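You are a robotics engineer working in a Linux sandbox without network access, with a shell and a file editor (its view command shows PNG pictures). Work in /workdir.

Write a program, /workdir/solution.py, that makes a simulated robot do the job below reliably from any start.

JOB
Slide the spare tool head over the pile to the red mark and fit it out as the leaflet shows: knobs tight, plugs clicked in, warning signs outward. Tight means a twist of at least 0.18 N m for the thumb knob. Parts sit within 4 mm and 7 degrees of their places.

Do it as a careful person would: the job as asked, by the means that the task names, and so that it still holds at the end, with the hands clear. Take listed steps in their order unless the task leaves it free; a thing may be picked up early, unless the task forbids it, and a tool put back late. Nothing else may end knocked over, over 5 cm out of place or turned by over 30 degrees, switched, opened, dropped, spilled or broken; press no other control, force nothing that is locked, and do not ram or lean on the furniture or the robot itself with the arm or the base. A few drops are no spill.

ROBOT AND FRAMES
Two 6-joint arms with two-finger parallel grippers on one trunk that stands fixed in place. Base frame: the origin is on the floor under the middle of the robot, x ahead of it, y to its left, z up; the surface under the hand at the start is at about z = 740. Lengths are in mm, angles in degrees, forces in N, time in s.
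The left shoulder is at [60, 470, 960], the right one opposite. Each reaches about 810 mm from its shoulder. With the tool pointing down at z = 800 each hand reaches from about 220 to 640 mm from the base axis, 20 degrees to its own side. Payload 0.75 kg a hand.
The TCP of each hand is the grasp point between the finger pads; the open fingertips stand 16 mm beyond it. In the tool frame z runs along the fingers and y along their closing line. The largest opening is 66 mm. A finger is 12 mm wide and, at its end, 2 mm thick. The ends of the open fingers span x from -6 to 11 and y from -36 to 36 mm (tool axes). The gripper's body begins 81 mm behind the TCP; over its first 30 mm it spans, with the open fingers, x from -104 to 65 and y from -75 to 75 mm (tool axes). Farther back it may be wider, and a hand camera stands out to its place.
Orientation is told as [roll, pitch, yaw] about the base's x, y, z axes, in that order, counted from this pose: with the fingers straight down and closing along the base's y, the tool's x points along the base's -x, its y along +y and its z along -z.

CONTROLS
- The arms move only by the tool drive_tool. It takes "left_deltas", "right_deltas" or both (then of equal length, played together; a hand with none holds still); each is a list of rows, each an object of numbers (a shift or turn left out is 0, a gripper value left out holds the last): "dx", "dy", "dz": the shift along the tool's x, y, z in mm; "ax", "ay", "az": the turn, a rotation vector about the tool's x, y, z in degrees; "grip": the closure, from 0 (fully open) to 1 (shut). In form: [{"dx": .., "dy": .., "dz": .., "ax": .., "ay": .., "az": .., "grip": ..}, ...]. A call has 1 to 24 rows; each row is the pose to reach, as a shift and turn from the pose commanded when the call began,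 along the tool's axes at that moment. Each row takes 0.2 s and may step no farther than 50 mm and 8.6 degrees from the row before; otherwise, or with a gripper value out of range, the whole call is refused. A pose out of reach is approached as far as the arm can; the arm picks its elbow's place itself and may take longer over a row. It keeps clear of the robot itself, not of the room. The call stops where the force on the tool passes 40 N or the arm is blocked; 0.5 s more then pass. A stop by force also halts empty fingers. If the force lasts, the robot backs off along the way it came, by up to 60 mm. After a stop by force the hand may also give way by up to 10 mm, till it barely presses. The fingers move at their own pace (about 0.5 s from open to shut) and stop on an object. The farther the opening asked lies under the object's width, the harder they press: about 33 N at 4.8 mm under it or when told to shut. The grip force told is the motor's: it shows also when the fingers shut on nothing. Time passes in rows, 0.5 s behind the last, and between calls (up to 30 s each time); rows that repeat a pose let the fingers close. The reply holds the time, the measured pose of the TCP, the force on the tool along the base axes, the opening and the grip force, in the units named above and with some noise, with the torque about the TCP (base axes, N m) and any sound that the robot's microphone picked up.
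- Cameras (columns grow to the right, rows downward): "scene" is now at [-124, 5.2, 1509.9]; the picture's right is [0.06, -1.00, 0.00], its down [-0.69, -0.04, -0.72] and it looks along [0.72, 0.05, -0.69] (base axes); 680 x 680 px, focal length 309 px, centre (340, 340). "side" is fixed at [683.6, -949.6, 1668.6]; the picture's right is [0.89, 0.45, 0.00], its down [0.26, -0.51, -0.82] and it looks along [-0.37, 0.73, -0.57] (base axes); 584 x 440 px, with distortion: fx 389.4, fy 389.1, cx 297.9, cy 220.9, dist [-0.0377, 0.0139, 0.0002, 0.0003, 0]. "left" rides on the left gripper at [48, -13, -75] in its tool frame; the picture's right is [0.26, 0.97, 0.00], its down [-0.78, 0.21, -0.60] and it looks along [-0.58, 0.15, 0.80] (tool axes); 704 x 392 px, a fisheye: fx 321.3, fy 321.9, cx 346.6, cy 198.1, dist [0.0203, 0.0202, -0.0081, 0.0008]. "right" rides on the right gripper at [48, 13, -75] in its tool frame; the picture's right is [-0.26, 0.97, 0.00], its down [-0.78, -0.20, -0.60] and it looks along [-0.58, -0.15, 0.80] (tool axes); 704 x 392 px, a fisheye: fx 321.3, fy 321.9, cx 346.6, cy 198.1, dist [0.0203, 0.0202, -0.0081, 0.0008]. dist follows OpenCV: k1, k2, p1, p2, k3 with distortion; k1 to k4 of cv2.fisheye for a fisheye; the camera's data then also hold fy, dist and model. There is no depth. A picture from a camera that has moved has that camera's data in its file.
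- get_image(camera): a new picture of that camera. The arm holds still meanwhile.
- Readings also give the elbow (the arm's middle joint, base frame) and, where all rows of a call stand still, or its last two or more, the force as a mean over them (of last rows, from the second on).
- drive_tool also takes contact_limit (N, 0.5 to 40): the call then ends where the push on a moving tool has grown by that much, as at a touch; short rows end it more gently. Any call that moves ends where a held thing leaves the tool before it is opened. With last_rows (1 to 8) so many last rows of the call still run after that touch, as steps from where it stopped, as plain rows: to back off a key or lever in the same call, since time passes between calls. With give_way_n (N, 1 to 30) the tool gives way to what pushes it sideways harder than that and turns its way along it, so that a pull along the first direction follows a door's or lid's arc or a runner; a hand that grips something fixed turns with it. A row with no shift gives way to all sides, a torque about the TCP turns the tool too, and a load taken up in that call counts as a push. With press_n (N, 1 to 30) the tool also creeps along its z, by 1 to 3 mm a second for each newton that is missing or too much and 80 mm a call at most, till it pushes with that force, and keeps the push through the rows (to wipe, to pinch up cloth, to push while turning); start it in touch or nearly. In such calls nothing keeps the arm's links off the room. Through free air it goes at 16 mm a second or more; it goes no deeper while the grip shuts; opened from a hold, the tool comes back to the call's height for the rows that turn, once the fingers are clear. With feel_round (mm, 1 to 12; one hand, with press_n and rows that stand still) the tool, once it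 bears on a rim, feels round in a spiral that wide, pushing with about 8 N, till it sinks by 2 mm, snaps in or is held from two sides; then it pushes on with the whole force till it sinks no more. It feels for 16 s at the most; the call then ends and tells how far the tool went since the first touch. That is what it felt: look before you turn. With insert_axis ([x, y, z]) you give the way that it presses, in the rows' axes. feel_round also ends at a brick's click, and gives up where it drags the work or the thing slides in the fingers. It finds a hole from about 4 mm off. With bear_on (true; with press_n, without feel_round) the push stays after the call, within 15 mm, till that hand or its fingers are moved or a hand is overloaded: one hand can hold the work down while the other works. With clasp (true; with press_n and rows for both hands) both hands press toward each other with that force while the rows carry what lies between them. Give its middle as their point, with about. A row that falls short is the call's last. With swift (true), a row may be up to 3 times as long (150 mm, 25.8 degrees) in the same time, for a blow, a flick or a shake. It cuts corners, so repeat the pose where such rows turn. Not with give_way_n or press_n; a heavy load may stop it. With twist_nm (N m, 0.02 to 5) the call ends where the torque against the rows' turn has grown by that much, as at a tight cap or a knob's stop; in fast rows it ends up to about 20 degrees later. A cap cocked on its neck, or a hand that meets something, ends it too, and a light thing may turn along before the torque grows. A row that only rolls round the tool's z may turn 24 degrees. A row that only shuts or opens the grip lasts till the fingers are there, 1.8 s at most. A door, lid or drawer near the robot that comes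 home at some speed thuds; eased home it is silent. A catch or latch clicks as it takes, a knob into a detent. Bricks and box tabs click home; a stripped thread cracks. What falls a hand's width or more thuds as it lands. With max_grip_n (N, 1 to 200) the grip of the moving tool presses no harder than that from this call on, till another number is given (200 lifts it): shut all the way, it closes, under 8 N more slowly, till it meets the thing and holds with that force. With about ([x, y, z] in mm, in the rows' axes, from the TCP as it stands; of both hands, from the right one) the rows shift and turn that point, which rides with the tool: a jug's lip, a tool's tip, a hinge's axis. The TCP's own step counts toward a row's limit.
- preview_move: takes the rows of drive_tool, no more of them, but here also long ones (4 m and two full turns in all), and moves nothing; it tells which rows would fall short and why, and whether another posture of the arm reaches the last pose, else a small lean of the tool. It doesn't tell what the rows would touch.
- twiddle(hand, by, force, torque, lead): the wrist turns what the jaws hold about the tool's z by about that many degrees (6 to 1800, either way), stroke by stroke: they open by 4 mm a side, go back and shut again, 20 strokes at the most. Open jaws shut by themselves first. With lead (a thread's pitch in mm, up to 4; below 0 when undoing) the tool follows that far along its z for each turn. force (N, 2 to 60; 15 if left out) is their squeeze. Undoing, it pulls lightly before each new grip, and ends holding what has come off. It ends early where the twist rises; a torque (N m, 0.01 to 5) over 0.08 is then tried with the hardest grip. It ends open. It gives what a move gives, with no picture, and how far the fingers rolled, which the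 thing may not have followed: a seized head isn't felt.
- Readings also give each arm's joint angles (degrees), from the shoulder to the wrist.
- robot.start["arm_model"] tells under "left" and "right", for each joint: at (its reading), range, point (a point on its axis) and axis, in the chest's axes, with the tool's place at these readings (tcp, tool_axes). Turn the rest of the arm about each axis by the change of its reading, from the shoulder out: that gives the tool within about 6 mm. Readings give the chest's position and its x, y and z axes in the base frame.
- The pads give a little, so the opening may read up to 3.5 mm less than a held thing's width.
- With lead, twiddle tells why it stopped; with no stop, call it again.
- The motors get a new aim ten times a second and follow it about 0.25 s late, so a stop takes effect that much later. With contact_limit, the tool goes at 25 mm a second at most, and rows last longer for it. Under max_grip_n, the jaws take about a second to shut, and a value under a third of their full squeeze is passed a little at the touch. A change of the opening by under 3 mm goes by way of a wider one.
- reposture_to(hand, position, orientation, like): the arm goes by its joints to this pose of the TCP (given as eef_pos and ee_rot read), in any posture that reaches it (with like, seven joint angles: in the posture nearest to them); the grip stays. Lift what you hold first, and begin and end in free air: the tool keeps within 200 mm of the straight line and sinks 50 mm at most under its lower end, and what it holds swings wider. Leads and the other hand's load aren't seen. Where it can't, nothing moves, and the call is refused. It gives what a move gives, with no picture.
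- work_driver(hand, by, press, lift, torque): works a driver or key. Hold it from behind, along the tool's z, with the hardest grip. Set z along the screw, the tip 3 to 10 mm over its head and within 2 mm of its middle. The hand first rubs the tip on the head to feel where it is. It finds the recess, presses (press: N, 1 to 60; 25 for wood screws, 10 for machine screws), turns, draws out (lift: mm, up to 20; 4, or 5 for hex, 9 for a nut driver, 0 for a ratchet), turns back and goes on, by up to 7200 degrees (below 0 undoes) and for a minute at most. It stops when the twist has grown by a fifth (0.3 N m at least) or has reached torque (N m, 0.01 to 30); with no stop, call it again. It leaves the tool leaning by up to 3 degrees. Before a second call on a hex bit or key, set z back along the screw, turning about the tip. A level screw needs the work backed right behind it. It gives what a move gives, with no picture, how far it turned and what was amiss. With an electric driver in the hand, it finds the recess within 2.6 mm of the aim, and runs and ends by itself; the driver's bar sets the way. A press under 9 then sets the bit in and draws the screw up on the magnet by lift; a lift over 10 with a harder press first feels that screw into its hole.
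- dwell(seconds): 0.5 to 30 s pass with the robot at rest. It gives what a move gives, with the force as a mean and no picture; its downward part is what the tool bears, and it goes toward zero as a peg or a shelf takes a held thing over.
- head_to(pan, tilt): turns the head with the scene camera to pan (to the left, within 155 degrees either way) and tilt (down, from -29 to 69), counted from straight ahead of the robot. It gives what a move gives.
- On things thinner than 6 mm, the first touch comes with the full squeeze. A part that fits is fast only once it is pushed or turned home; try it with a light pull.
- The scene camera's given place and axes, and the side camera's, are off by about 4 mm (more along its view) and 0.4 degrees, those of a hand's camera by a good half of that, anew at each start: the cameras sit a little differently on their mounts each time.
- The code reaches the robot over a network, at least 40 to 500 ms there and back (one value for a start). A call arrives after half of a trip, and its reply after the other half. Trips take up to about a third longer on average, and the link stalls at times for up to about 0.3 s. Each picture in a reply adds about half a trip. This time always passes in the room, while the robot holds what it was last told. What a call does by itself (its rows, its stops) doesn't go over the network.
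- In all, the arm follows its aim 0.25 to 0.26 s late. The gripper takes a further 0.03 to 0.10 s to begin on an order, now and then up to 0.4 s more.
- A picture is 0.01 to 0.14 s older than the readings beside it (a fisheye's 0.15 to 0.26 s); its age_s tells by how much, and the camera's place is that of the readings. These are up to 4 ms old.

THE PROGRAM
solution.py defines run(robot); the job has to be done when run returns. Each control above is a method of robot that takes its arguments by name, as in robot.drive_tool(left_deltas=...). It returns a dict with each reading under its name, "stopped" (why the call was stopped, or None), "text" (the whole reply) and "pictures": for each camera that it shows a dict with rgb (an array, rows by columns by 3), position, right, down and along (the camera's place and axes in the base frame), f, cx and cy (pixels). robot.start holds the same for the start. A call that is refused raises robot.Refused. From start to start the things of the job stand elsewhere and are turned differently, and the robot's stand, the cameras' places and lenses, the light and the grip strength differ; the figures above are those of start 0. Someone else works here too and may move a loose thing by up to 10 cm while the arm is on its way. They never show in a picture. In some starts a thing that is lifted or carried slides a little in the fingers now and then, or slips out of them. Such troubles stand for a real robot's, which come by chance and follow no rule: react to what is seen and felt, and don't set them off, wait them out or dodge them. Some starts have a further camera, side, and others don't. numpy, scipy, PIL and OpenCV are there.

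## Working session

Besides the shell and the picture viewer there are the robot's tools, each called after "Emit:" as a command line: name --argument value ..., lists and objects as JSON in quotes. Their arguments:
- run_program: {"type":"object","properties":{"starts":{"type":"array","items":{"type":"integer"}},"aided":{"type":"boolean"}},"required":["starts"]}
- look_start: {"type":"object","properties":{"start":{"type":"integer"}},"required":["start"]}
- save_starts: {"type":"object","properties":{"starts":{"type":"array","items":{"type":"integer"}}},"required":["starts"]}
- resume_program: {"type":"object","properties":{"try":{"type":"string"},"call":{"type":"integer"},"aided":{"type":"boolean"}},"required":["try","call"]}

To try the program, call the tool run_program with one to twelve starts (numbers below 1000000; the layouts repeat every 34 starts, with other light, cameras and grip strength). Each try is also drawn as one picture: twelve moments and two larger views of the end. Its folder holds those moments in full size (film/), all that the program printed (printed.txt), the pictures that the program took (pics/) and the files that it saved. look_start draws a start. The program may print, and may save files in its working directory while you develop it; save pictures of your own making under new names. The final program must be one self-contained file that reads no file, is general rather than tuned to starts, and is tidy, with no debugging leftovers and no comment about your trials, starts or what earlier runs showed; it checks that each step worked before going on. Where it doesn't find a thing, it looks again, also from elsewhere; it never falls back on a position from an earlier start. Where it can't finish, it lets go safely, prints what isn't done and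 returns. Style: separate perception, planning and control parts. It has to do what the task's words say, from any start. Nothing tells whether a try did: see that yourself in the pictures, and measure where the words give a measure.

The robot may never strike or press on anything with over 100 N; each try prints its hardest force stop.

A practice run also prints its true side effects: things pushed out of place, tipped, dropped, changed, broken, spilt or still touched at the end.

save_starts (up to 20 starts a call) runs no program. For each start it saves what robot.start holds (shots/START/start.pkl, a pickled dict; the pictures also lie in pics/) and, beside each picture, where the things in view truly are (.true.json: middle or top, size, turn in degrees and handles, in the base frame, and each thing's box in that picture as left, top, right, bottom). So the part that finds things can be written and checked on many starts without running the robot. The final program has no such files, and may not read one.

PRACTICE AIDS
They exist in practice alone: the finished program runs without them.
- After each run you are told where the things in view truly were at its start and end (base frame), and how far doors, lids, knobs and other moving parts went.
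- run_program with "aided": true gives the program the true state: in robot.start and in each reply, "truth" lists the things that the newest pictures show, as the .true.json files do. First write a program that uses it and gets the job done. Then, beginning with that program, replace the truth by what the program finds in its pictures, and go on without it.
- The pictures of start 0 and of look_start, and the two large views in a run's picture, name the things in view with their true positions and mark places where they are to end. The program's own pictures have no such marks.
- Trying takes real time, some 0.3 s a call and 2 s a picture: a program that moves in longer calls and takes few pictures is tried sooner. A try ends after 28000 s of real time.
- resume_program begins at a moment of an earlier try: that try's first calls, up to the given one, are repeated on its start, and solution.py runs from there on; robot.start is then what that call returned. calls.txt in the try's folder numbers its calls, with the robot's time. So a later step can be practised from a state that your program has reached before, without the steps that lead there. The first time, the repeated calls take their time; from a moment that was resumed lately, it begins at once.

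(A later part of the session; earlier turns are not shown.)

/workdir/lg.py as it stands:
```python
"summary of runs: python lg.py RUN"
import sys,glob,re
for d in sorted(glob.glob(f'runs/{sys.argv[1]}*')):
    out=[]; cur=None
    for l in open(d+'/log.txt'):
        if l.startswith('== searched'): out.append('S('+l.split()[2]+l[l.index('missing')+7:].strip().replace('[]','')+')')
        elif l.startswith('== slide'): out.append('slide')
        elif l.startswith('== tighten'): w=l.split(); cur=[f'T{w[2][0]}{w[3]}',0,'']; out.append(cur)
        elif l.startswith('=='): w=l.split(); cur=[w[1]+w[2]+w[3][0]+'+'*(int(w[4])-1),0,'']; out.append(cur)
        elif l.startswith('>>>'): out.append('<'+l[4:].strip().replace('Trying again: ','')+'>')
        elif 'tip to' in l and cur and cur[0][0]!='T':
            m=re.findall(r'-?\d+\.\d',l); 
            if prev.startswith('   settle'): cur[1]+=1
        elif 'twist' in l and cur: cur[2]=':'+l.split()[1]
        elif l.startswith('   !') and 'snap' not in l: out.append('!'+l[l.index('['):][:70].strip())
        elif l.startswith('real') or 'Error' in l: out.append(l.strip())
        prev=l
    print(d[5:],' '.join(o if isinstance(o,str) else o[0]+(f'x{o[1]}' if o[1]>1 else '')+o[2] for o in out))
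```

Emit:
run_program --starts '[45,35,36,39,40,42]' --aided true

```text
start 45: the program ran to its end; ended at 5909 s after 2573 calls; force stops 0; side effects: head guard is still touched; picture: runs/049_start45/film.png
truly, at the start (base frame, mm): lifting sucker middle [434.0, 166.0, 777.0], turned -51.0 degrees; forwarding sucker middle [421.0, 265.0, 777.0], turned 34.0 degrees; sheet separator middle [418.0, 2.0, 774.0], turned -51.0 degrees; rear guide middle [595.0, -240.0, 777.0], turned -90.0 degrees; lifting sucker middle [739.0, 266.0, 777.0], turned 140.0 degrees; forwarding sucker middle [622.0, 498.0, 777.0], turned -127.0 degrees; sheet separator middle [452.0, -328.0, 774.0], turned -72.0 degrees; rear guide middle [595.0, -330.0, 777.0], turned -90.0 degrees; sucker guard middle [665.0, -285.0, 764.0], turned -90.0 degrees; blower nozzle middle [750.0, 507.0, 763.0], turned -124.0 degrees; thumb knob middle [474.0, -189.0, 754.0], turned -96.0 degrees; blower nozzle middle [730.0, 169.0, 763.0], turned 168.0 degrees; thumb knob middle [545.0, -348.0, 754.0], turned -160.0 degrees; spare tool head middle [589.0, 71.0, 836.0], slid to 0.0 (shut 0.0, open 40.0)
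truly, at the end (base frame, mm): lifting sucker middle [580.0, 54.0, 829.0], turned 19.0 degrees; forwarding sucker middle [581.0, -44.0, 829.0], turned -3.0 degrees; sheet separator middle [513.0, 115.0, 809.0], turned -90.0 degrees; rear guide middle [595.0, -240.0, 777.0], turned -90.0 degrees; lifting sucker middle [579.0, 7.0, 829.0], turned 160.0 degrees; forwarding sucker middle [581.0, 105.0, 829.0], turned -167.0 degrees; sheet separator middle [513.0, -57.0, 809.0], turned -90.0 degrees; rear guide middle [595.0, -330.0, 777.0], turned -90.0 degrees; sucker guard middle [399.0, 14.0, 970.0], turned -58.0 degrees; blower nozzle middle [532.0, 8.0, 840.0], turned -163.0 degrees; thumb knob middle [532.0, -56.0, 858.0], turned -158.0 degrees; blower nozzle middle [532.0, 52.0, 840.0], turned -25.0 degrees; thumb knob middle [532.0, 116.0, 858.0], turned -138.0 degrees; vacuum valve middle [636.0, 0.0, 854.0], turned -84.0 degrees; spare tool head middle [589.0, 31.0, 836.0], slid to 40.0 (shut 0.0, open 40.0)
truly, parts that move: spare tool head slides from 0 (shut) to 40 (open) mm: 0 at the start, 0 to 41.1 on the way, 40 at the end
e out the sucker guard held out to it.
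Trying again: the right hand does not make out the sucker guard held out to it.
Trying again: the right hand does not make out the sucker guard held out to it.
Trying again: the right hand does not make out the sucker guard held out to it.
Trying again: the right hand does not make out the sucker guard held out to it.
Trying again: the right hand does not make out the sucker guard held out to it.
Trying again: the right hand does not make out the sucker guard held out to it.
Trying again: the right hand does not make out the sucker guard held out to it.
Trying again: the right hand does not make out the sucker guard held out to it.
Trying again: the right hand does not make out the sucker guard held out to it.
Trying again: the right hand does not make out the sucker guard held out to it.
Trying again: the right hand does not make out the sucker guard held out to it.
Trying again: the right hand does not make out the sucker guard held out to it.
Trying again: the right hand does not make out the sucker guard held out to it.
Trying again: the right hand does not make out the sucker guard held out to it.
Trying again: the right hand does not make out the sucker guard held out to it.
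Trying again: the right hand does not make out the sucker guard held out to it.
Trying again: the right hand does not make out the sucker guard held out to it.
Trying again: the right hand does not make out the sucker guard held out to it.
Trying again: the right hand does not make out the sucker guard held out to it.
Trying again: the right hand does not make out the sucker guard held out to it.
Trying again: the right hand does not make out the sucker guard held out to it.
Trying again: the right hand does not make out the sucker guard held out to it.
Trying again: the right hand does not make out the sucker guard held out to it.
Trying again: the right hand does not make out the sucker guard held out to it.
Trying again: the right hand does not make out the sucker guard held out to it.
Trying again: the right hand does not make out the sucker guard held out to it.
Trying again: the right hand does not make out the sucker guard held out to it.
Trying again: the right hand does not make out the sucker guard held out to it.
Trying again: the right hand does not make out the sucker guard held out to it.
Stopped: the right hand does not make out the sucker guard held out to it.
Not done: 1 x sucker guard not fitted; 2 x rear guide not fitted.

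start 35: the program ran to its end; ended at 1572 s after 855 calls; force stops 0; side effects: none; picture: runs/049_start35/film.png
truly, at the start (base frame, mm): lifting sucker middle [356.0, 448.0, 777.0], turned 21.0 degrees; forwarding sucker middle [350.0, 215.0, 777.0], turned 103.0 degrees; sheet separator middle [364.0, -24.0, 774.0], turned -8.0 degrees; rear guide middle [545.0, -340.0, 777.0], turned -90.0 degrees; lifting sucker middle [740.0, 158.0, 777.0], turned -145.0 degrees; forwarding sucker middle [627.0, 178.0, 777.0], turned 159.0 degrees; sheet separator middle [374.0, -178.0, 774.0], turned -76.0 degrees; rear guide middle [545.0, -430.0, 777.0], turned -90.0 degrees; sucker guard middle [615.0, -385.0, 764.0], turned -90.0 degrees; blower nozzle middle [691.0, 335.0, 763.0], turned 79.0 degrees; thumb knob middle [419.0, -272.0, 754.0], turned 10.0 degrees; blower nozzle middle [335.0, 101.0, 763.0], turned 15.0 degrees; thumb knob middle [423.0, -454.0, 754.0], turned 141.0 degrees; vacuum valve middle [408.0, 139.0, 761.0], turned 91.0 degrees; spare tool head middle [539.0, -29.0, 836.0], slid to 0.0 (shut 0.0, open 40.0)
truly, at the end (base frame, mm): lifting sucker middle [530.0, -45.0, 829.0], turned -90.0 degrees; forwarding sucker middle [532.0, 4.0, 829.0], turned 153.0 degrees; sheet separator middle [463.0, 18.0, 809.0], turned -91.0 degrees; rear guide middle [523.0, -193.0, 825.0], turned -90.0 degrees; lifting sucker middle [529.0, -92.0, 829.0], turned -172.0 degrees; forwarding sucker middle [533.0, -143.0, 829.0], turned 147.0 degrees; sheet separator middle [464.0, -156.0, 809.0], turned -90.0 degrees; rear guide middle [524.0, 54.0, 825.0], turned -90.0 degrees; sucker guard middle [504.0, -68.0, 864.0], turned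 -90.0 degrees; blower nozzle middle [482.0, -47.0, 840.0], turned 42.0 degrees; thumb knob middle [482.0, -155.0, 858.0], turned -3.0 degrees; blower nozzle middle [482.0, -91.0, 840.0], turned -26.0 degrees; thumb knob middle [482.0, 17.0, 858.0], turned 68.0 degrees; vacuum valve middle [586.0, -99.0, 853.0], turned -62.0 degrees
truly, parts that move: spare tool head slides from 0 (shut) to 40 (open) mm: 0 at the start, 0 to 41.8 on the way, 39.3 at the end
Trying again: the vacuum valve is not where it was.
The head stands at the mark and is fitted out.

start 36: the program ran to its end; ended at 1267 s after 808 calls; force stops 0; side effects: none; picture: runs/049_start36/film.png
truly, at the start (base frame, mm): lifting sucker middle [466.0, 233.0, 777.0], turned -45.0 degrees; forwarding sucker middle [615.0, 179.0, 777.0], turned 0.0 degrees; sheet separator middle [328.0, -16.0, 774.0], turned -74.0 degrees; rear guide middle [495.0, -290.0, 777.0], turned -90.0 degrees; lifting sucker middle [350.0, 179.0, 777.0], turned 117.0 degrees; forwarding sucker middle [638.0, 244.0, 777.0], turned 125.0 degrees; sheet separator middle [296.0, -174.0, 774.0], turned -49.0 degrees; rear guide middle [495.0, -380.0, 777.0], turned -90.0 degrees; sucker guard middle [565.0, -335.0, 764.0], turned -90.0 degrees; blower nozzle middle [639.0, 370.0, 763.0], turned -74.0 degrees; thumb knob middle [727.0, -327.0, 754.0], turned 114.0 degrees; blower nozzle middle [346.0, 505.0, 763.0], turned -15.0 degrees; thumb knob middle [352.0, -73.0, 754.0], turned -165.0 degrees; vacuum valve middle [306.0, 332.0, 761.0], turned -96.0 degrees; spare tool head middle [489.0, 21.0, 836.0], slid to 0.0 (shut 0.0, open 40.0)
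truly, at the end (base frame, mm): lifting sucker middle [479.0, -43.0, 829.0], turned -4.0 degrees; forwarding sucker middle [481.0, -94.0, 829.0], turned -92.0 degrees; sheet separator middle [413.0, 67.0, 809.0], turned -90.0 degrees; rear guide middle [473.0, 104.0, 825.0], turned -90.0 degrees; lifting sucker middle [481.0, 3.0, 829.0], turned 159.0 degrees; forwarding sucker middle [482.0, 53.0, 829.0], turned 106.0 degrees; sheet separator middle [413.0, -107.0, 809.0], turned -90.0 degrees; rear guide middle [473.0, -144.0, 825.0], turned -90.0 degrees; sucker guard middle [454.0, -19.0, 864.0], turned -90.0 degrees; blower nozzle middle [432.0, -42.0, 840.0], turned -108.0 degrees; thumb knob middle [432.0, 66.0, 858.0], turned 138.0 degrees; thumb knob middle [432.0, -106.0, 858.0], turned 168.0 degrees; vacuum valve middle [536.0, -50.0, 854.0], turned 112.0 degrees
truly, parts that move: spare tool head slides from 0 (shut) to 40 (open) mm: 0 at the start, 0 to 40.9 on the way, 39.9 at the end
The head stands at the mark and is fitted out.

start 39: the program ran to its end; ended at 1331 s after 816 calls; force stops 0; side effects: none; picture: runs/049_start39/film.png
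truly, at the start (base frame, mm): lifting sucker middle [299.0, 357.0, 777.0], turned 145.0 degrees; forwarding sucker middle [498.0, 494.0, 777.0], turned 68.0 degrees; sheet separator middle [299.0, -279.0, 774.0], turned 179.0 degrees; rear guide middle [495.0, -240.0, 777.0], turned -90.0 degrees; lifting sucker middle [418.0, 281.0, 777.0], turned 129.0 degrees; forwarding sucker middle [345.0, 112.0, 777.0], turned 133.0 degrees; sheet separator middle [414.0, -366.0, 774.0], turned 106.0 degrees; rear guide middle [495.0, -330.0, 777.0], turned -90.0 degrees; sucker guard middle [565.0, -285.0, 764.0], turned -90.0 degrees; blower nozzle middle [353.0, 314.0, 766.0], turned -137.0 degrees; thumb knob middle [361.0, 10.0, 754.0], turned 88.0 degrees; blower nozzle middle [308.0, 0.0, 763.0], turned -47.0 degrees; thumb knob middle [342.0, -57.0, 754.0], turned 171.0 degrees; vacuum valve middle [694.0, 489.0, 761.0], turned 121.0 degrees; spare tool head middle [489.0, 71.0, 836.0], slid to 0.0 (shut 0.0, open 40.0)
truly, at the end (base frame, mm): lifting sucker middle [480.0, 6.0, 829.0], turned -174.0 degrees; forwarding sucker middle [482.0, 105.0, 829.0], turned 29.0 degrees; sheet separator middle [413.0, 116.0, 809.0], turned -90.0 degrees; rear guide middle [473.0, -94.0, 825.0], turned -90.0 degrees; lifting sucker middle [481.0, 54.0, 829.0], turned 109.0 degrees; forwarding sucker middle [483.0, -43.0, 829.0], turned 113.0 degrees; sheet separator middle [413.0, -56.0, 809.0], turned -90.0 degrees; rear guide middle [474.0, 153.0, 825.0], turned -90.0 degrees; sucker guard middle [456.0, 29.0, 864.0], turned -90.0 degrees; thumb knob middle [432.0, 116.0, 858.0], turned 53.0 degrees; thumb knob middle [432.0, -56.0, 858.0], turned 144.0 degrees; vacuum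 valve middle [536.0, 0.0, 853.0], turned -5.0 degrees
truly, parts that move: spare tool head slides from 0 (shut) to 40 (open) mm: 0 at the start, 0 to 45.6 on the way, 40 at the end
Trying again: the vacuum valve is not where it was.
Trying again: the blower nozzle has slid too far in the fingers.
The head stands at the mark and is fitted out.

start 40: the program ran to its end; ended at 1300 s after 897 calls; force stops 0; side effects: none; picture: runs/049_start40/film.png
truly, at the start (base frame, mm): lifting sucker middle [517.0, 438.0, 777.0], turned -86.0 degrees; forwarding sucker middle [666.0, 248.0, 777.0], turned -93.0 degrees; sheet separator middle [432.0, -484.0, 774.0], turned 37.0 degrees; rear guide middle [445.0, -290.0, 777.0], turned -90.0 degrees; lifting sucker middle [268.0, 38.0, 777.0], turned 48.0 degrees; forwarding sucker middle [271.0, 203.0, 777.0], turned -108.0 degrees; sheet separator middle [641.0, -423.0, 774.0], turned -178.0 degrees; rear guide middle [445.0, -380.0, 777.0], turned -90.0 degrees; sucker guard middle [515.0, -335.0, 764.0], turned -90.0 degrees; blower nozzle middle [303.0, -14.0, 763.0], turned -1.0 degrees; thumb knob middle [313.0, -225.0, 754.0], turned 87.0 degrees; blower nozzle middle [310.0, -101.0, 763.0], turned -56.0 degrees; thumb knob middle [579.0, -290.0, 754.0], turned 141.0 degrees; vacuum valve middle [522.0, 226.0, 752.0], turned 168.0 degrees; spare tool head middle [439.0, 21.0, 836.0], slid to 0.0 (shut 0.0, open 40.0)
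truly, at the end (base frame, mm): lifting sucker middle [430.0, 5.0, 829.0], turned -129.0 degrees; forwarding sucker middle [431.0, -93.0, 829.0], turned -144.0 degrees; sheet separator middle [364.0, -104.0, 809.0], turned -90.0 degrees; rear guide middle [424.0, -143.0, 825.0], turned -90.0 degrees; lifting sucker middle [431.0, -42.0, 829.0], turned -33.0 degrees; forwarding sucker middle [432.0, 55.0, 829.0], turned -83.0 degrees; sheet separator middle [363.0, 67.0, 809.0], turned -90.0 degrees; rear guide middle [423.0, 104.0, 825.0], turned -90.0 degrees; sucker guard middle [404.0, -20.0, 864.0], turned -90.0 degrees; blower nozzle middle [382.0, 3.0, 840.0], turned 6.0 degrees; thumb knob middle [382.0, -105.0, 858.0], turned 53.0 degrees; blower nozzle middle [382.0, -41.0, 840.0], turned -47.0 degrees; thumb knob middle [382.0, 67.0, 858.0], turned 144.0 degrees; vacuum valve middle [486.0, -49.0, 854.0], turned 38.0 degrees
truly, parts that move: spare tool head slides from 0 (shut) to 40 (open) mm: 0 at the start, 0 to 40.8 on the way, 39.3 at the end
The head stands at the mark and is fitted out.

start 42: the program ran to its end; ended at 1384 s after 772 calls; force stops 0; side effects: none; picture: runs/049_start42/film.png
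truly, at the start (base frame, mm): lifting sucker middle [406.0, 293.0, 777.0], turned 33.0 degrees; forwarding sucker middle [614.0, 278.0, 777.0], turned 150.0 degrees; sheet separator middle [335.0, -521.0, 774.0], turned 113.0 degrees; rear guide middle [495.0, -490.0, 777.0], turned -90.0 degrees; lifting sucker middle [626.0, 181.0, 777.0], turned 70.0 degrees; forwarding sucker middle [298.0, -55.0, 777.0], turned 67.0 degrees; sheet separator middle [330.0, -361.0, 774.0], turned 6.0 degrees; rear guide middle [495.0, -580.0, 777.0], turned -90.0 degrees; sucker guard middle [565.0, -535.0, 764.0], turned -90.0 degrees; blower nozzle middle [356.0, -70.0, 763.0], turned 147.0 degrees; thumb knob middle [569.0, -415.0, 754.0], turned -90.0 degrees; blower nozzle middle [315.0, -275.0, 763.0], turned 177.0 degrees; thumb knob middle [654.0, -360.0, 754.0], turned -8.0 degrees; vacuum valve middle [345.0, -114.0, 761.0], turned -127.0 degrees; spare tool head middle [489.0, -179.0, 836.0], slid to 0.0 (shut 0.0, open 40.0)
truly, at the end (base frame, mm): lifting sucker middle [479.0, -197.0, 829.0], turned -49.0 degrees; forwarding sucker middle [481.0, -293.0, 829.0], turned 49.0 degrees; sheet separator middle [414.0, -135.0, 809.0], turned -90.0 degrees; rear guide middle [474.0, -98.0, 825.0], turned -91.0 degrees; lifting sucker middle [480.0, -243.0, 829.0], turned -22.0 degrees; forwarding sucker middle [481.0, -146.0, 829.0], turned -16.0 degrees; sheet separator middle [413.0, -306.0, 809.0], turned -90.0 degrees; rear guide middle [474.0, -342.0, 825.0], turned 89.0 degrees; sucker guard middle [455.0, -220.0, 864.0], turned -90.0 degrees; blower nozzle middle [432.0, -242.0, 840.0], turned 132.0 degrees; thumb knob middle [432.0, -134.0, 858.0], turned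 174.0 degrees; blower nozzle middle [432.0, -198.0, 840.0], turned 175.0 degrees; thumb knob middle [432.0, -306.0, 858.0], turned 13.0 degrees; vacuum valve middle [536.0, -250.0, 854.0], turned -147.0 degrees; spare tool head middle [489.0, -219.0, 836.0], slid to 40.0 (shut 0.0, open 40.0)
truly, parts that move: spare tool head slides from 0 (shut) to 40 (open) mm: 0 at the start, 0 to 40.5 on the way, 40 at the end
The head stands at the mark and is fitted out.
```

```bash
cd /workdir; ls; wc -l src/*
```

```text
__pycache__
a.txt
b.txt
b1.py
b2.py
b3.py
ba0.pkl
ba0.py
build.py
c1.py
crop.py
dev.py
e1.py
e2.py
e3.py
e3_.py
e4.py
e5.py
e6.py
ed.py
ed1.py
ed10.py
ed11.py
ed12.py
ed13.py
ed14.py
ed15.py
ed2.py
ed3.py
ed4.py
ed5.py
ed6.py
ed7.py
ed8.py
ed9.py
em.py
em2.py
em3.py
fb.json
fb.py
fix1.pkl
fix2.py
fix3.pkl
fix3.py
fix4.pkl
fix4.py
fixfit.py
fr.pkl
fr.py
fr2.py
h0.py
h1.py
h2.py
h2a.txt
h2b.txt
h3.py
j1.py
j2.py
j3.py
j4.py
j5.py
j6.py
j7.py
k1.py
k2.py
k3.py
k4.py
k5.py
l1.py
lay.py
leaflets.pkl
lg.py
m1.py
m_a.txt
m_b.txt
mkviews.py
mock.py
mont.py
p1.py
p2.py
p3.py
p4.py
p5.py
partfit.py
partfit2.py
pb.json
pb.py
pba.py
pics
plot.py
pnp7.pkl
pnp7b.pkl
runs
s1.py
s10.py
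s1a.txt
s2.py
s4.py
s5.py
s6.py
s7.py
s8.py
s9.py
shots
solution.py
src
src_033
src_042
src_044
src_046
src_047
st.py
start0
sv.py
t1.py
t2.py
t3.py
t4.py
t5.py
t6.py
truth.py
tw.py
v
views.pkl
vis.py
xarm.py
xlib.py
z1.py
z2.py
z3.py
z4.py
z5.py
z6.py
zoom.py
    19 src/00_head.py
   252 src/10_geometry.py
    78 src/15_linkage.py
    61 src/20_models.py
    72 src/22_fixture.py
   178 src/24_parts.py
   107 src/30_bench.py
   232 src/40_camera.py
   137 src/42_calibration.py
    89 src/44_parts_seen.py
   206 src/46_search.py
   519 src/50_planning.py
   127 src/52_sweeping.py
   209 src/60_arm.py
   461 src/70_hand.py
   318 src/80_job.py
  3065 total
```

```bash
cd /workdir; python lg.py 049; df -h /workdir | tail -1; du -sh runs
```

```text
049_start35 S(26) slide ss0r square0r ss1r tk0r Tr0:0.43 tk1r Tl24:0.41 ls1l ls0lx3 fs1l fs0l+ fs0r vv0r <the vacuum valve is not where it was.> S(3) vv0l+ vv0r bn0r bn1l sg0r rg0r rg1r+ rg1l <The head stands at the mark and is fitted out.> real time 1423 robot 1571.6 MB 322 cpu 108
049_start36 S(26) slide ss0r ss1l square0l tk0r Tr0:0.36 tk1r Tl0:0.46 ls1l ls0lx3 fs1l fs0l+ fs0r vv0l bn0lx5 bn1l sg0r rg0r rg1r+ rg1lx2 <The head stands at the mark and is fitted out.> real time 1284 robot 1267.0 MB 325 cpu 115
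049_start39 S(26) slide ss0r ss1r+ ss1l tk0r Tr0:0.51 tk1l Tl0:0.45 ls1l ls0l fs1l fs0r vv0l <the vacuum valve is not where it was.> S(3) vv0l bn0l bn1l <the blower nozzle has slid too far in the fingers.> bn1l bn1r slide sg0r rg0rx2 rg1r+ rg1l <The head stands at the mark and is fitted out.> real time 1287 robot 1330.8 MB 325 cpu 102
049_start40 S(29) slide ss0r square0r ss1r tk0rx2 Tr0:0.34 tk1r Tl0:0.46 ls1l ls0r fs1l fs0l vv0lx13 slide bn0l bn1r sg0rx2 rg0r rg1r+ rg1l <The head stands at the mark and is fitted out.> real time 1398 robot 1299.8 MB 362 cpu 113
049_start42 S(26) slide ss0r ss1r square0r tk1r Tr0:0.6 tk0r Tr0:0.48 ls0l+ ls1r ls0l+ ls0r fs1r fs0l+ fs0r vv0r bn1r bn0r sg0rx5 rg1r rg0r <The head stands at the mark and is fitted out.> real time 1365 robot 1384.0 MB 326 cpu 125
049_start45 S(29) slide ss0r ss1l square0l tk0r Tr24:0.51 tk1r+ tk1l Tl12:0.49 ls1l ls0lx2 fs1l fs0l+ fs0r vv0l slide bn0lx2 slide sgFl sgFr sweep0l sgFr sgFl S(6) sgFl sgFr sweep0l sgFr sgFl S(6) sgFl sgFr sweep0l sgFr sgFl S(9) sgFl sgFr sweep0l sgFr sgFl S(6) sgFl sgFr sweep0l sgFr sgFl S(12) sgFl sgFr sweep0l sgFr sgFl S(12) sgFl sgFr sweep0l sgFr sgFl S(12) sgFl sgFr sweep0l sgFr sgFl S(12) sgFl sgFr sweep0l sgFr sgFl S(3) bn1lx3 sg0l sg0r <the sucker guard is stuck.> S(3) sg0l sg0r <the sucker guard has slid too far in the fingers.> sg0r sg0l <the right hand does not make out the sucker guard held out to it.> sg0r sg0l <the right hand does not make out the sucker guard held out to it.> sg0r sg0l <the right hand does not make out the sucker guard held out to it.> sg0r sg0l <the right hand does not make out the sucker guard held out to it.> sg0r sg0l <the right hand does not make out the sucker guard held out to it.> sg0r sg0l <the right hand does not make out the sucker guard held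 out to it.> sg0r sg0l <the right hand does not make out the sucker guard held out to it.> sg0r sg0l <the right hand does not make out the sucker guard held out to it.> sg0r sg0l <the right hand does not make out the sucker guard held out to it.> sg0r sg0l <the right hand does not make out the sucker guard held out to it.> sg0r sg0l <the right hand does not make out the sucker guard held out to it.> sg0r sg0l <the right hand does not make out the sucker guard held out to it.> sg0r sg0l <the right hand does not make out the sucker guard held out to it.> sg0r sg0l <the right hand does not make out the sucker guard held out to it.> sg0r sg0l <the right hand does not make out the sucker guard held out to it.> sg0r sg0l <the right hand does not make out the sucker guard held out to it.> sg0r sg0l <the right hand does not make out the sucker guard held out to it.> sg0r sg0l <the right hand does not make out the sucker guard held out to it.> sg0r sg0l <the right hand does not make out the sucker guard held out to it.> sg0r sg0l <the right hand does not make out the sucker guard held out to it.> sg0r sg0l <the right hand does not make out the sucker guard held out to it.> sg0r sg0l <the right hand does not make out the sucker guard held out to it.> sg0r sg0l <the right hand does not make out the sucker guard held out to it.> sg0r sg0l <the right hand does not make out the sucker guard held out to it.> sg0r sg0l <the right hand does not make out the sucker guard held out to it.> sg0r sg0l <the right hand does not make out the sucker guard held out to it.> sg0r sg0l <the right hand does not make out the sucker guard held out to it.> sg0r sg0l <the right hand does not make out the sucker guard held out to it.> sg0r sg0l <the right hand does not make out the sucker guard held out to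 it.> sg0r sg0l <the right hand does not make out the sucker guard held out to it.> sg0r sg0l <the right hand does not make out the sucker guard held out to it.> sg0r sg0l <the right hand does not make out the sucker guard held out to it.> sg0r sg0l <the right hand does not make out the sucker guard held out to it.> sg0r sg0l <the right hand does not make out the sucker guard held out to it.> sg0r sg0l <the right hand does not make out the sucker guard held out to it.> sg0r sg0l <the right hand does not make out the sucker guard held out to it.> sg0r sg0l <the right hand does not make out the sucker guard held out to it.> sg0r sg0l <the right hand does not make out the sucker guard held out to it.> sg0r sg0l <the right hand does not make out the sucker guard held out to it.> sg0r sg0l <the right hand does not make out the sucker guard held out to it.> sg0r sg0l <the right hand does not make out the sucker guard held out to it.> sg0r sg0l <the right hand does not make out the sucker guard held out to it.> sg0r sg0l <the right hand does not make out the sucker guard held out to it.> sg0r sg0l <the right hand does not make out the sucker guard held out to it.> sg0r sg0l <the right hand does not make out the sucker guard held out to it.> sg0r sg0l <the right hand does not make out the sucker guard held out to it.> sg0r sg0l <the right hand does not make out the sucker guard held out to it.> sg0r sg0l <the right hand does not make out the sucker guard held out to it.> sg0r sg0l <the right hand does not make out the sucker guard held out to it.> sg0r sg0l <the right hand does not make out the sucker guard held out to it.> sg0r sg0l <Stopped: the right hand does not make out the sucker guard held out to it.> <Not done: 1 x sucker guard not fitted; 2 x rear guide not fitted.> real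 time 5578 robot 5908.5 MB 354 cpu 1478
/dev/vda        252G   13G   69G  16% /
11G	runs
```

```bash
cd /workdir; cat src/80_job.py
```

```text
# =============================================================================
# Control: the job
# =============================================================================

class Job:
    """Goes through the leaflet's steps with both hands, one hand at a time."""

    # For a hand's calibration: a point of the head (y outward), azimuth aside, lean and distance.
    GAZES = [((0, 0, 100), 0, 5, 260), ((-20, 90, 100), 35, 0, 220), ((0, -40, 100), -35, 20, 200),
             ((-20, 60, 100), -40, -10, 240), ((10, 0, 100), 40, 25, 170), ((-30, 40, 100), 0, -5, 170)]

    def __init__(self, robot):
        self.bench = Bench(np.eye(4))
        self.hands = {side: Hand(robot, side, self.bench) for side in SIDES}
        self.planners = [hand.planner for hand in self.hands.values()]
        self.busy = None            # the hand that is away from its rest
        self.unsure = []            # the parts that have to be looked for anew
        self.sought = []            # those that were last looked for
        self.lookouts, self.cells = {}, None

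    def use(self, side):
        hand = self.hands[side]
        if self.busy not in (None, hand):
            self.busy.park()
        self.busy = hand
        return hand

    # -- finding things --------------------------------------------------------------

    def locate(self):
        """Find the fixture; from then on all poses are in its frame."""
        for hand in self.hands.values():
            hand.anchor(hand.rest)
        for yaw, side in itertools.product((0, -15, 15), self.hands):
            hand = self.hands[side]
            for y, azimuth in ((250, -35), (150, -35), (300, -10), (150, 0), (50, -30)):
                hand.calibration.start_from(np.eye(4))
                hand.travel([pose((380, hand.outward * y, 1040), leaning(hand.outward * azimuth, 0))])
                if find_fixture(hand.picture(), hand.calibration, hand.joints, yaw):
                    self.bench.base, self.busy = hand.calibration.stand, hand
                    return
            hand.calibration.start_from(np.eye(4))
            hand.travel([hand.rest])
        raise Trouble("the spare tool head was not found")

    def calibrate(self, hand):
        """Look at the head from several sides, to learn the arm's errors. Returns the views."""
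        views, calibration = [], hand.calibration
        for target, aside, lean, distance in self.GAZES:
            for more in (0, 10, 20):
                tool = hand.planner.gaze(vec(*target) * (1, hand.outward, 1), aside * hand.outward,
                                         lean + more, distance)
                if hand.planner.can_hover(tool):
                    views.append(hand.look_from(tool))
                    hand.drift = np.eye(4)
                    break
        if sum(view.fit is not None for view in views) < 3:
            raise Trouble(f"the {hand.side} camera did not make out the head")
        calibration.seen_mount = calibration.mount
        for _ in range(2):
            for view in views:
                view.mount = calibration.seen_mount
            changes = [twist_between(calibration.mount, fit_mount(view)[0]) for view in views]
            calibration.seen_mount = nudged(calibration.mount, np.median(changes, 0), calibration.mount[:3, 3])
        self.bench.base = calibration.stand
        self.lookouts[hand.side] = Lookouts(hand.planner, views[-1], self.cells)
        return views

    def overlook(self, side, wishes):
        """Take the view that shows most of the wished cells, and lessen the wishes by it."""
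        lookouts = self.lookouts[side]
        number, _ = lookouts.best(wishes)
        lookouts.used(number)
        wishes *= 1 - 0.6 * lookouts.shown[number]
        return self.use(side).look_from(lookouts.tools[number])

    def survey(self):
        """Calibrate each hand, overlook the table with it, and find the leaflet and all parts."""
        cells = self.bench.ground(25).reshape(-1, 3) + 20 * UP
        self.cells = cells[(apply(inverse(self.bench.base), cells)[:, 0] < 810)
                           & (LEAFLET.distance(cells - (220, -80, 0)) > 0)]
        survey, wishes = Survey(self.bench), np.ones(len(self.cells), np.float32)
        for side in sorted(SIDES, key=lambda side: side != self.busy.side):
            if self.hands[side] is not self.busy:
                self.hands[side].calibration.start_from(self.bench.base)
            for view in self.calibrate(self.use(side)):
                survey.add(view)
            for _ in range(7):
                survey.add(self.overlook(side, wishes))
        leaflet = survey.leaflet()
        if leaflet is not None:
            self.bench.leaflet = LEAFLET, leaflet
        self.search(survey, wishes)

    def search(self, survey, wishes):
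        """Find the parts that are missing, or turn out to be, with more and more views."""
        bench = self.bench
        for effort in range(7):
            bench.parts = [part for part in bench.parts if part.seat is not None or not survey.lacks(part.thing)]
            for lying, kind in itertools.product((False, True) if effort else (False,), KINDS[::-1]):
                if survey.views and bench.missing(kind):
                    least = Survey.SURE - 0.025 * effort if lying else Survey.LIKELY
                    known = bench.things() + [bench.leaflet]
                    found = survey.find(kind, bench.missing(kind), known, lying, least, in_shade=effort > 1)
                    bench.parts += [Part(kind, where) for where in found]
            if not any(map(bench.missing, KINDS)):
                return
            merits = {side: self.lookouts[side].best(wishes)[1] for side in SIDES}
            merits[self.busy.side] *= 1.3
            for _ in range(3):
                survey.add(self.overlook(max(merits, key=merits.get), wishes))

    def search_again(self, parts, spread=90):
        """Forget where some parts were, and look for what is missing, first of all near the first of them."""
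        self.bench.parts = [part for part in self.bench.parts if part not in parts]
        self.sought = parts
        for lookouts in self.lookouts.values():
            lookouts.forget()
        near = closeness(self.cells, parts[0].middle, spread) if parts else np.ones(len(self.cells))
        self.search(Survey(self.bench, parts), np.float32(0.02 + near))
        for found, part in itertools.product(self.bench.parts, parts):
            if found.kind is part.kind and norm(found.middle - part.middle) < 8:
                found.mishaps = part.mishaps

    # -- checking --------------------------------------------------------------------

    def gazes(self, target):
        """Views of a point of the head from the front, with the nearer hand."""
        side = min(SIDES, key=lambda side: norm(self.hands[side].calibration.shoulder - target))
        hand = self.use(side)
        ahead = heading(target - hand.calibration.shoulder)
        for aside, lean in ((-ahead, 25), (0, 15), (-ahead / 2, 35), (-1.5 * ahead, 15)):
            tool = hand.planner.gaze(target, aside, lean, 190)
            if hand.planner.can_hover(tool):
                yield hand.look_from(tool)

    def check(self, part, hand=None):
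        """See that a part sits in its seat, and return its twist from there.

        A hand that is there already looks first, unless it sees the part edge-on.
        A part that sits badly counts as loose again.
        """
        tip, seen = pose(part.kind.tip), []
        first = [hand.look()] if hand and part.kind is not GUARD else []
        for view in itertools.chain(first, self.gazes(part.middle)):
            where, fit = fit_seated(view, part, self.bench.things(part))
            if part.kind is GUARD:
                where = Survey(self.bench, views=[view]).signs_shown(where)
            miss = twist_between(part.pose @ tip, where @ tip)
            good = norm(miss[:3]) < 2.8 and (np.abs(miss[3:]) < (5, 5, 25)).all()
            if fit.support > SEEN and fit.count > 40:
                seen.append((fit.support + 0.1 * good, good, miss, where))
                if good and fit.support > 0.55:
                    return miss
        if not seen:
            raise Lost(part, "is not in its seat")
        _, good, miss, where = best(seen)
        if good:
            return miss
        part.pose, part.seat, part.fast = where, None, False
        raise Trouble(f"the {part.kind.name} sits badly")

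    def square(self, separator, skew):
        for _ in range(3):
            transfer = plan_squaring(self.planners, separator)
            if abs(skew) < 2.5 or transfer.cost == np.inf:
                return
            hand = self.use(transfer.side)
            hand.square(separator, transfer.take)
            skew = self.check(separator, hand)[5]

    # -- the steps -------------------------------------------------------------------

    def slide_head(self, slack):
        for _ in range(4):
            if abs(self.bench.head_miss) <= slack:
                return
            transfer = plan_slide(self.planners, self.bench.head_miss)
            if transfer.cost == np.inf:
                break
            self.use(transfer.side).slide(transfer.take)
        raise Trouble("the head does not stand at the mark")

    @contextlib.contextmanager
    def handling(self, part, transfer):
        """The hand that has taken the part, from where it was or from the other. Trouble counts against its grasp."""
        hand = self.hands[transfer.side]
        try:
            if transfer.offer:
                with self.handling(part, transfer.offer) as giver:
                    giver.hold_out(transfer.offer.place)
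                    try:
                        hand.take_over(giver, transfer)
                    finally:
                        self.busy = giver if giver.part else hand
            elif not hand.part:
                self.use(hand.side).take(part, transfer)
            yield hand
        except Trouble:
            part.mishaps[hand.side][transfer.grasp] += 1
            raise

    def put_away(self):
        """Put on the table what the busy hand holds, if anything."""
        hand, part = self.busy, self.busy.part
        if part:
            hand.raise_clear()
            transfer = plan_rest(self.planners, hand.side, part, hand.grasp)
            if transfer is None:
                raise Trouble(f"there is no room to put the {part.kind.name} down")
            self.relay(part, transfer)

    def relay(self, part, transfer):
        with self.handling(part, transfer) as hand:
            hand.stand(transfer.place, transfer.put)

    def deliver(self, part, seat, transfers):
        """Make the first of the transfers: onto the table, or else into the seat."""
        if len(transfers) > 1:
            return self.relay(part, transfers[0])
        with self.handling(part, transfers[0]) as hand:
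            hand.fit(seat, transfers[0].put)
            miss = self.check(part, hand)
            if part.kind is SEPARATOR:
                self.square(part, miss[5])

    def fasten(self, part):
        """Tighten a knob, or press a plug in. False if neither hand can."""
        plan = (plan_stroke if part.kind is KNOB else plan_pressing)(self.planners, part)
        if plan.cost == np.inf:
            return False
        hand = self.use(plan.side)
        if part.kind is KNOB:
            hand.tighten(part, plan)
        else:
            hand.press_in(part, plan)
            self.check(part, hand)
        return True

    def fetch(self, part, guard, transfers, sweep):
        """Do the next thing toward sweeping a part out from behind the frame with the guard."""
        ahead = ahead_in_lane(self.bench, part, sweep.side)
        for other in ahead:
            transfer = Delivery(self.planners, other).aside()
            if transfer.cost < np.inf:
                return self.relay(other, transfer)
        if len(transfers) > 1:
            return self.relay(guard, transfers[0])
        with self.handling(guard, transfers[0]) as hand:
            hand.sweep(sweep)
            self.unsure += [part, *ahead]
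            part.pose = shifted(part.pose, (0, (guard.middle - part.middle)[1] + 30 * hand.outward, 0))

    def advance(self, kind):
        """Do the next thing for the parts of a kind. False when there is nothing more to be done."""
        self.put_away()
        if self.unsure:
            parts, self.unsure = self.unsure, []
            self.search_again(parts)
        for part in self.bench.slack([kind]):
            return self.fasten(part)
        self.slide_head(2.5)
        if plan := plan_step(self.planners, kind):
            self.deliver(*plan)
            return True
        for part in self.bench.loose(kind):
            if plan := plan_sweep(self.planners, part):
                self.fetch(part, *plan)
                return True
        return False

    def fit_all(self, kind):
        spreads = [150, 400]
        for _ in range(26):
            try:
                if not self.advance(kind):
                    if not (self.bench.missing(kind) and spreads):
                        return
                    self.search_again(self.sought, spreads.pop(0))
            except Trouble as trouble:
                print(f"Trying again: {trouble}.")
                self.unsure += [trouble.part] if isinstance(trouble, Lost) else []

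    def undone(self, kinds=KINDS):
        """What is still to be done, in words."""
        left = [f"{len(self.bench.free_seats(kind))} x {kind.name} not fitted"
                for kind in kinds if self.bench.free_seats(kind)]
        return left + [f"a {part.kind.name} is not fast" for part in self.bench.slack(kinds)]

    def work(self):
        self.locate()
        self.survey()
        self.slide_head(1.5)
        for step in STEPS:
            for kind in step:
                self.fit_all(kind)
            if self.undone(step):
                break
        self.slide_head(1.8)

    def withdraw(self):
        """Put down what is still held, and draw the hand clear of the work."""
        if self.busy:
            self.put_away()
            self.busy.park()


def run(robot):
    job = Job(robot)
    for stage in (job.work, job.withdraw):
        try:
            stage()
        except (Trouble, robot.Refused) as trouble:
            print(f"Stopped: {trouble}.")
    undone = ["the head is not at the mark"] * bool(abs(job.bench.head_miss) > 3) + job.undone()
    print("Not done: " + "; ".join(undone) + "." if undone else "The head stands at the mark and is fitted out.")
```

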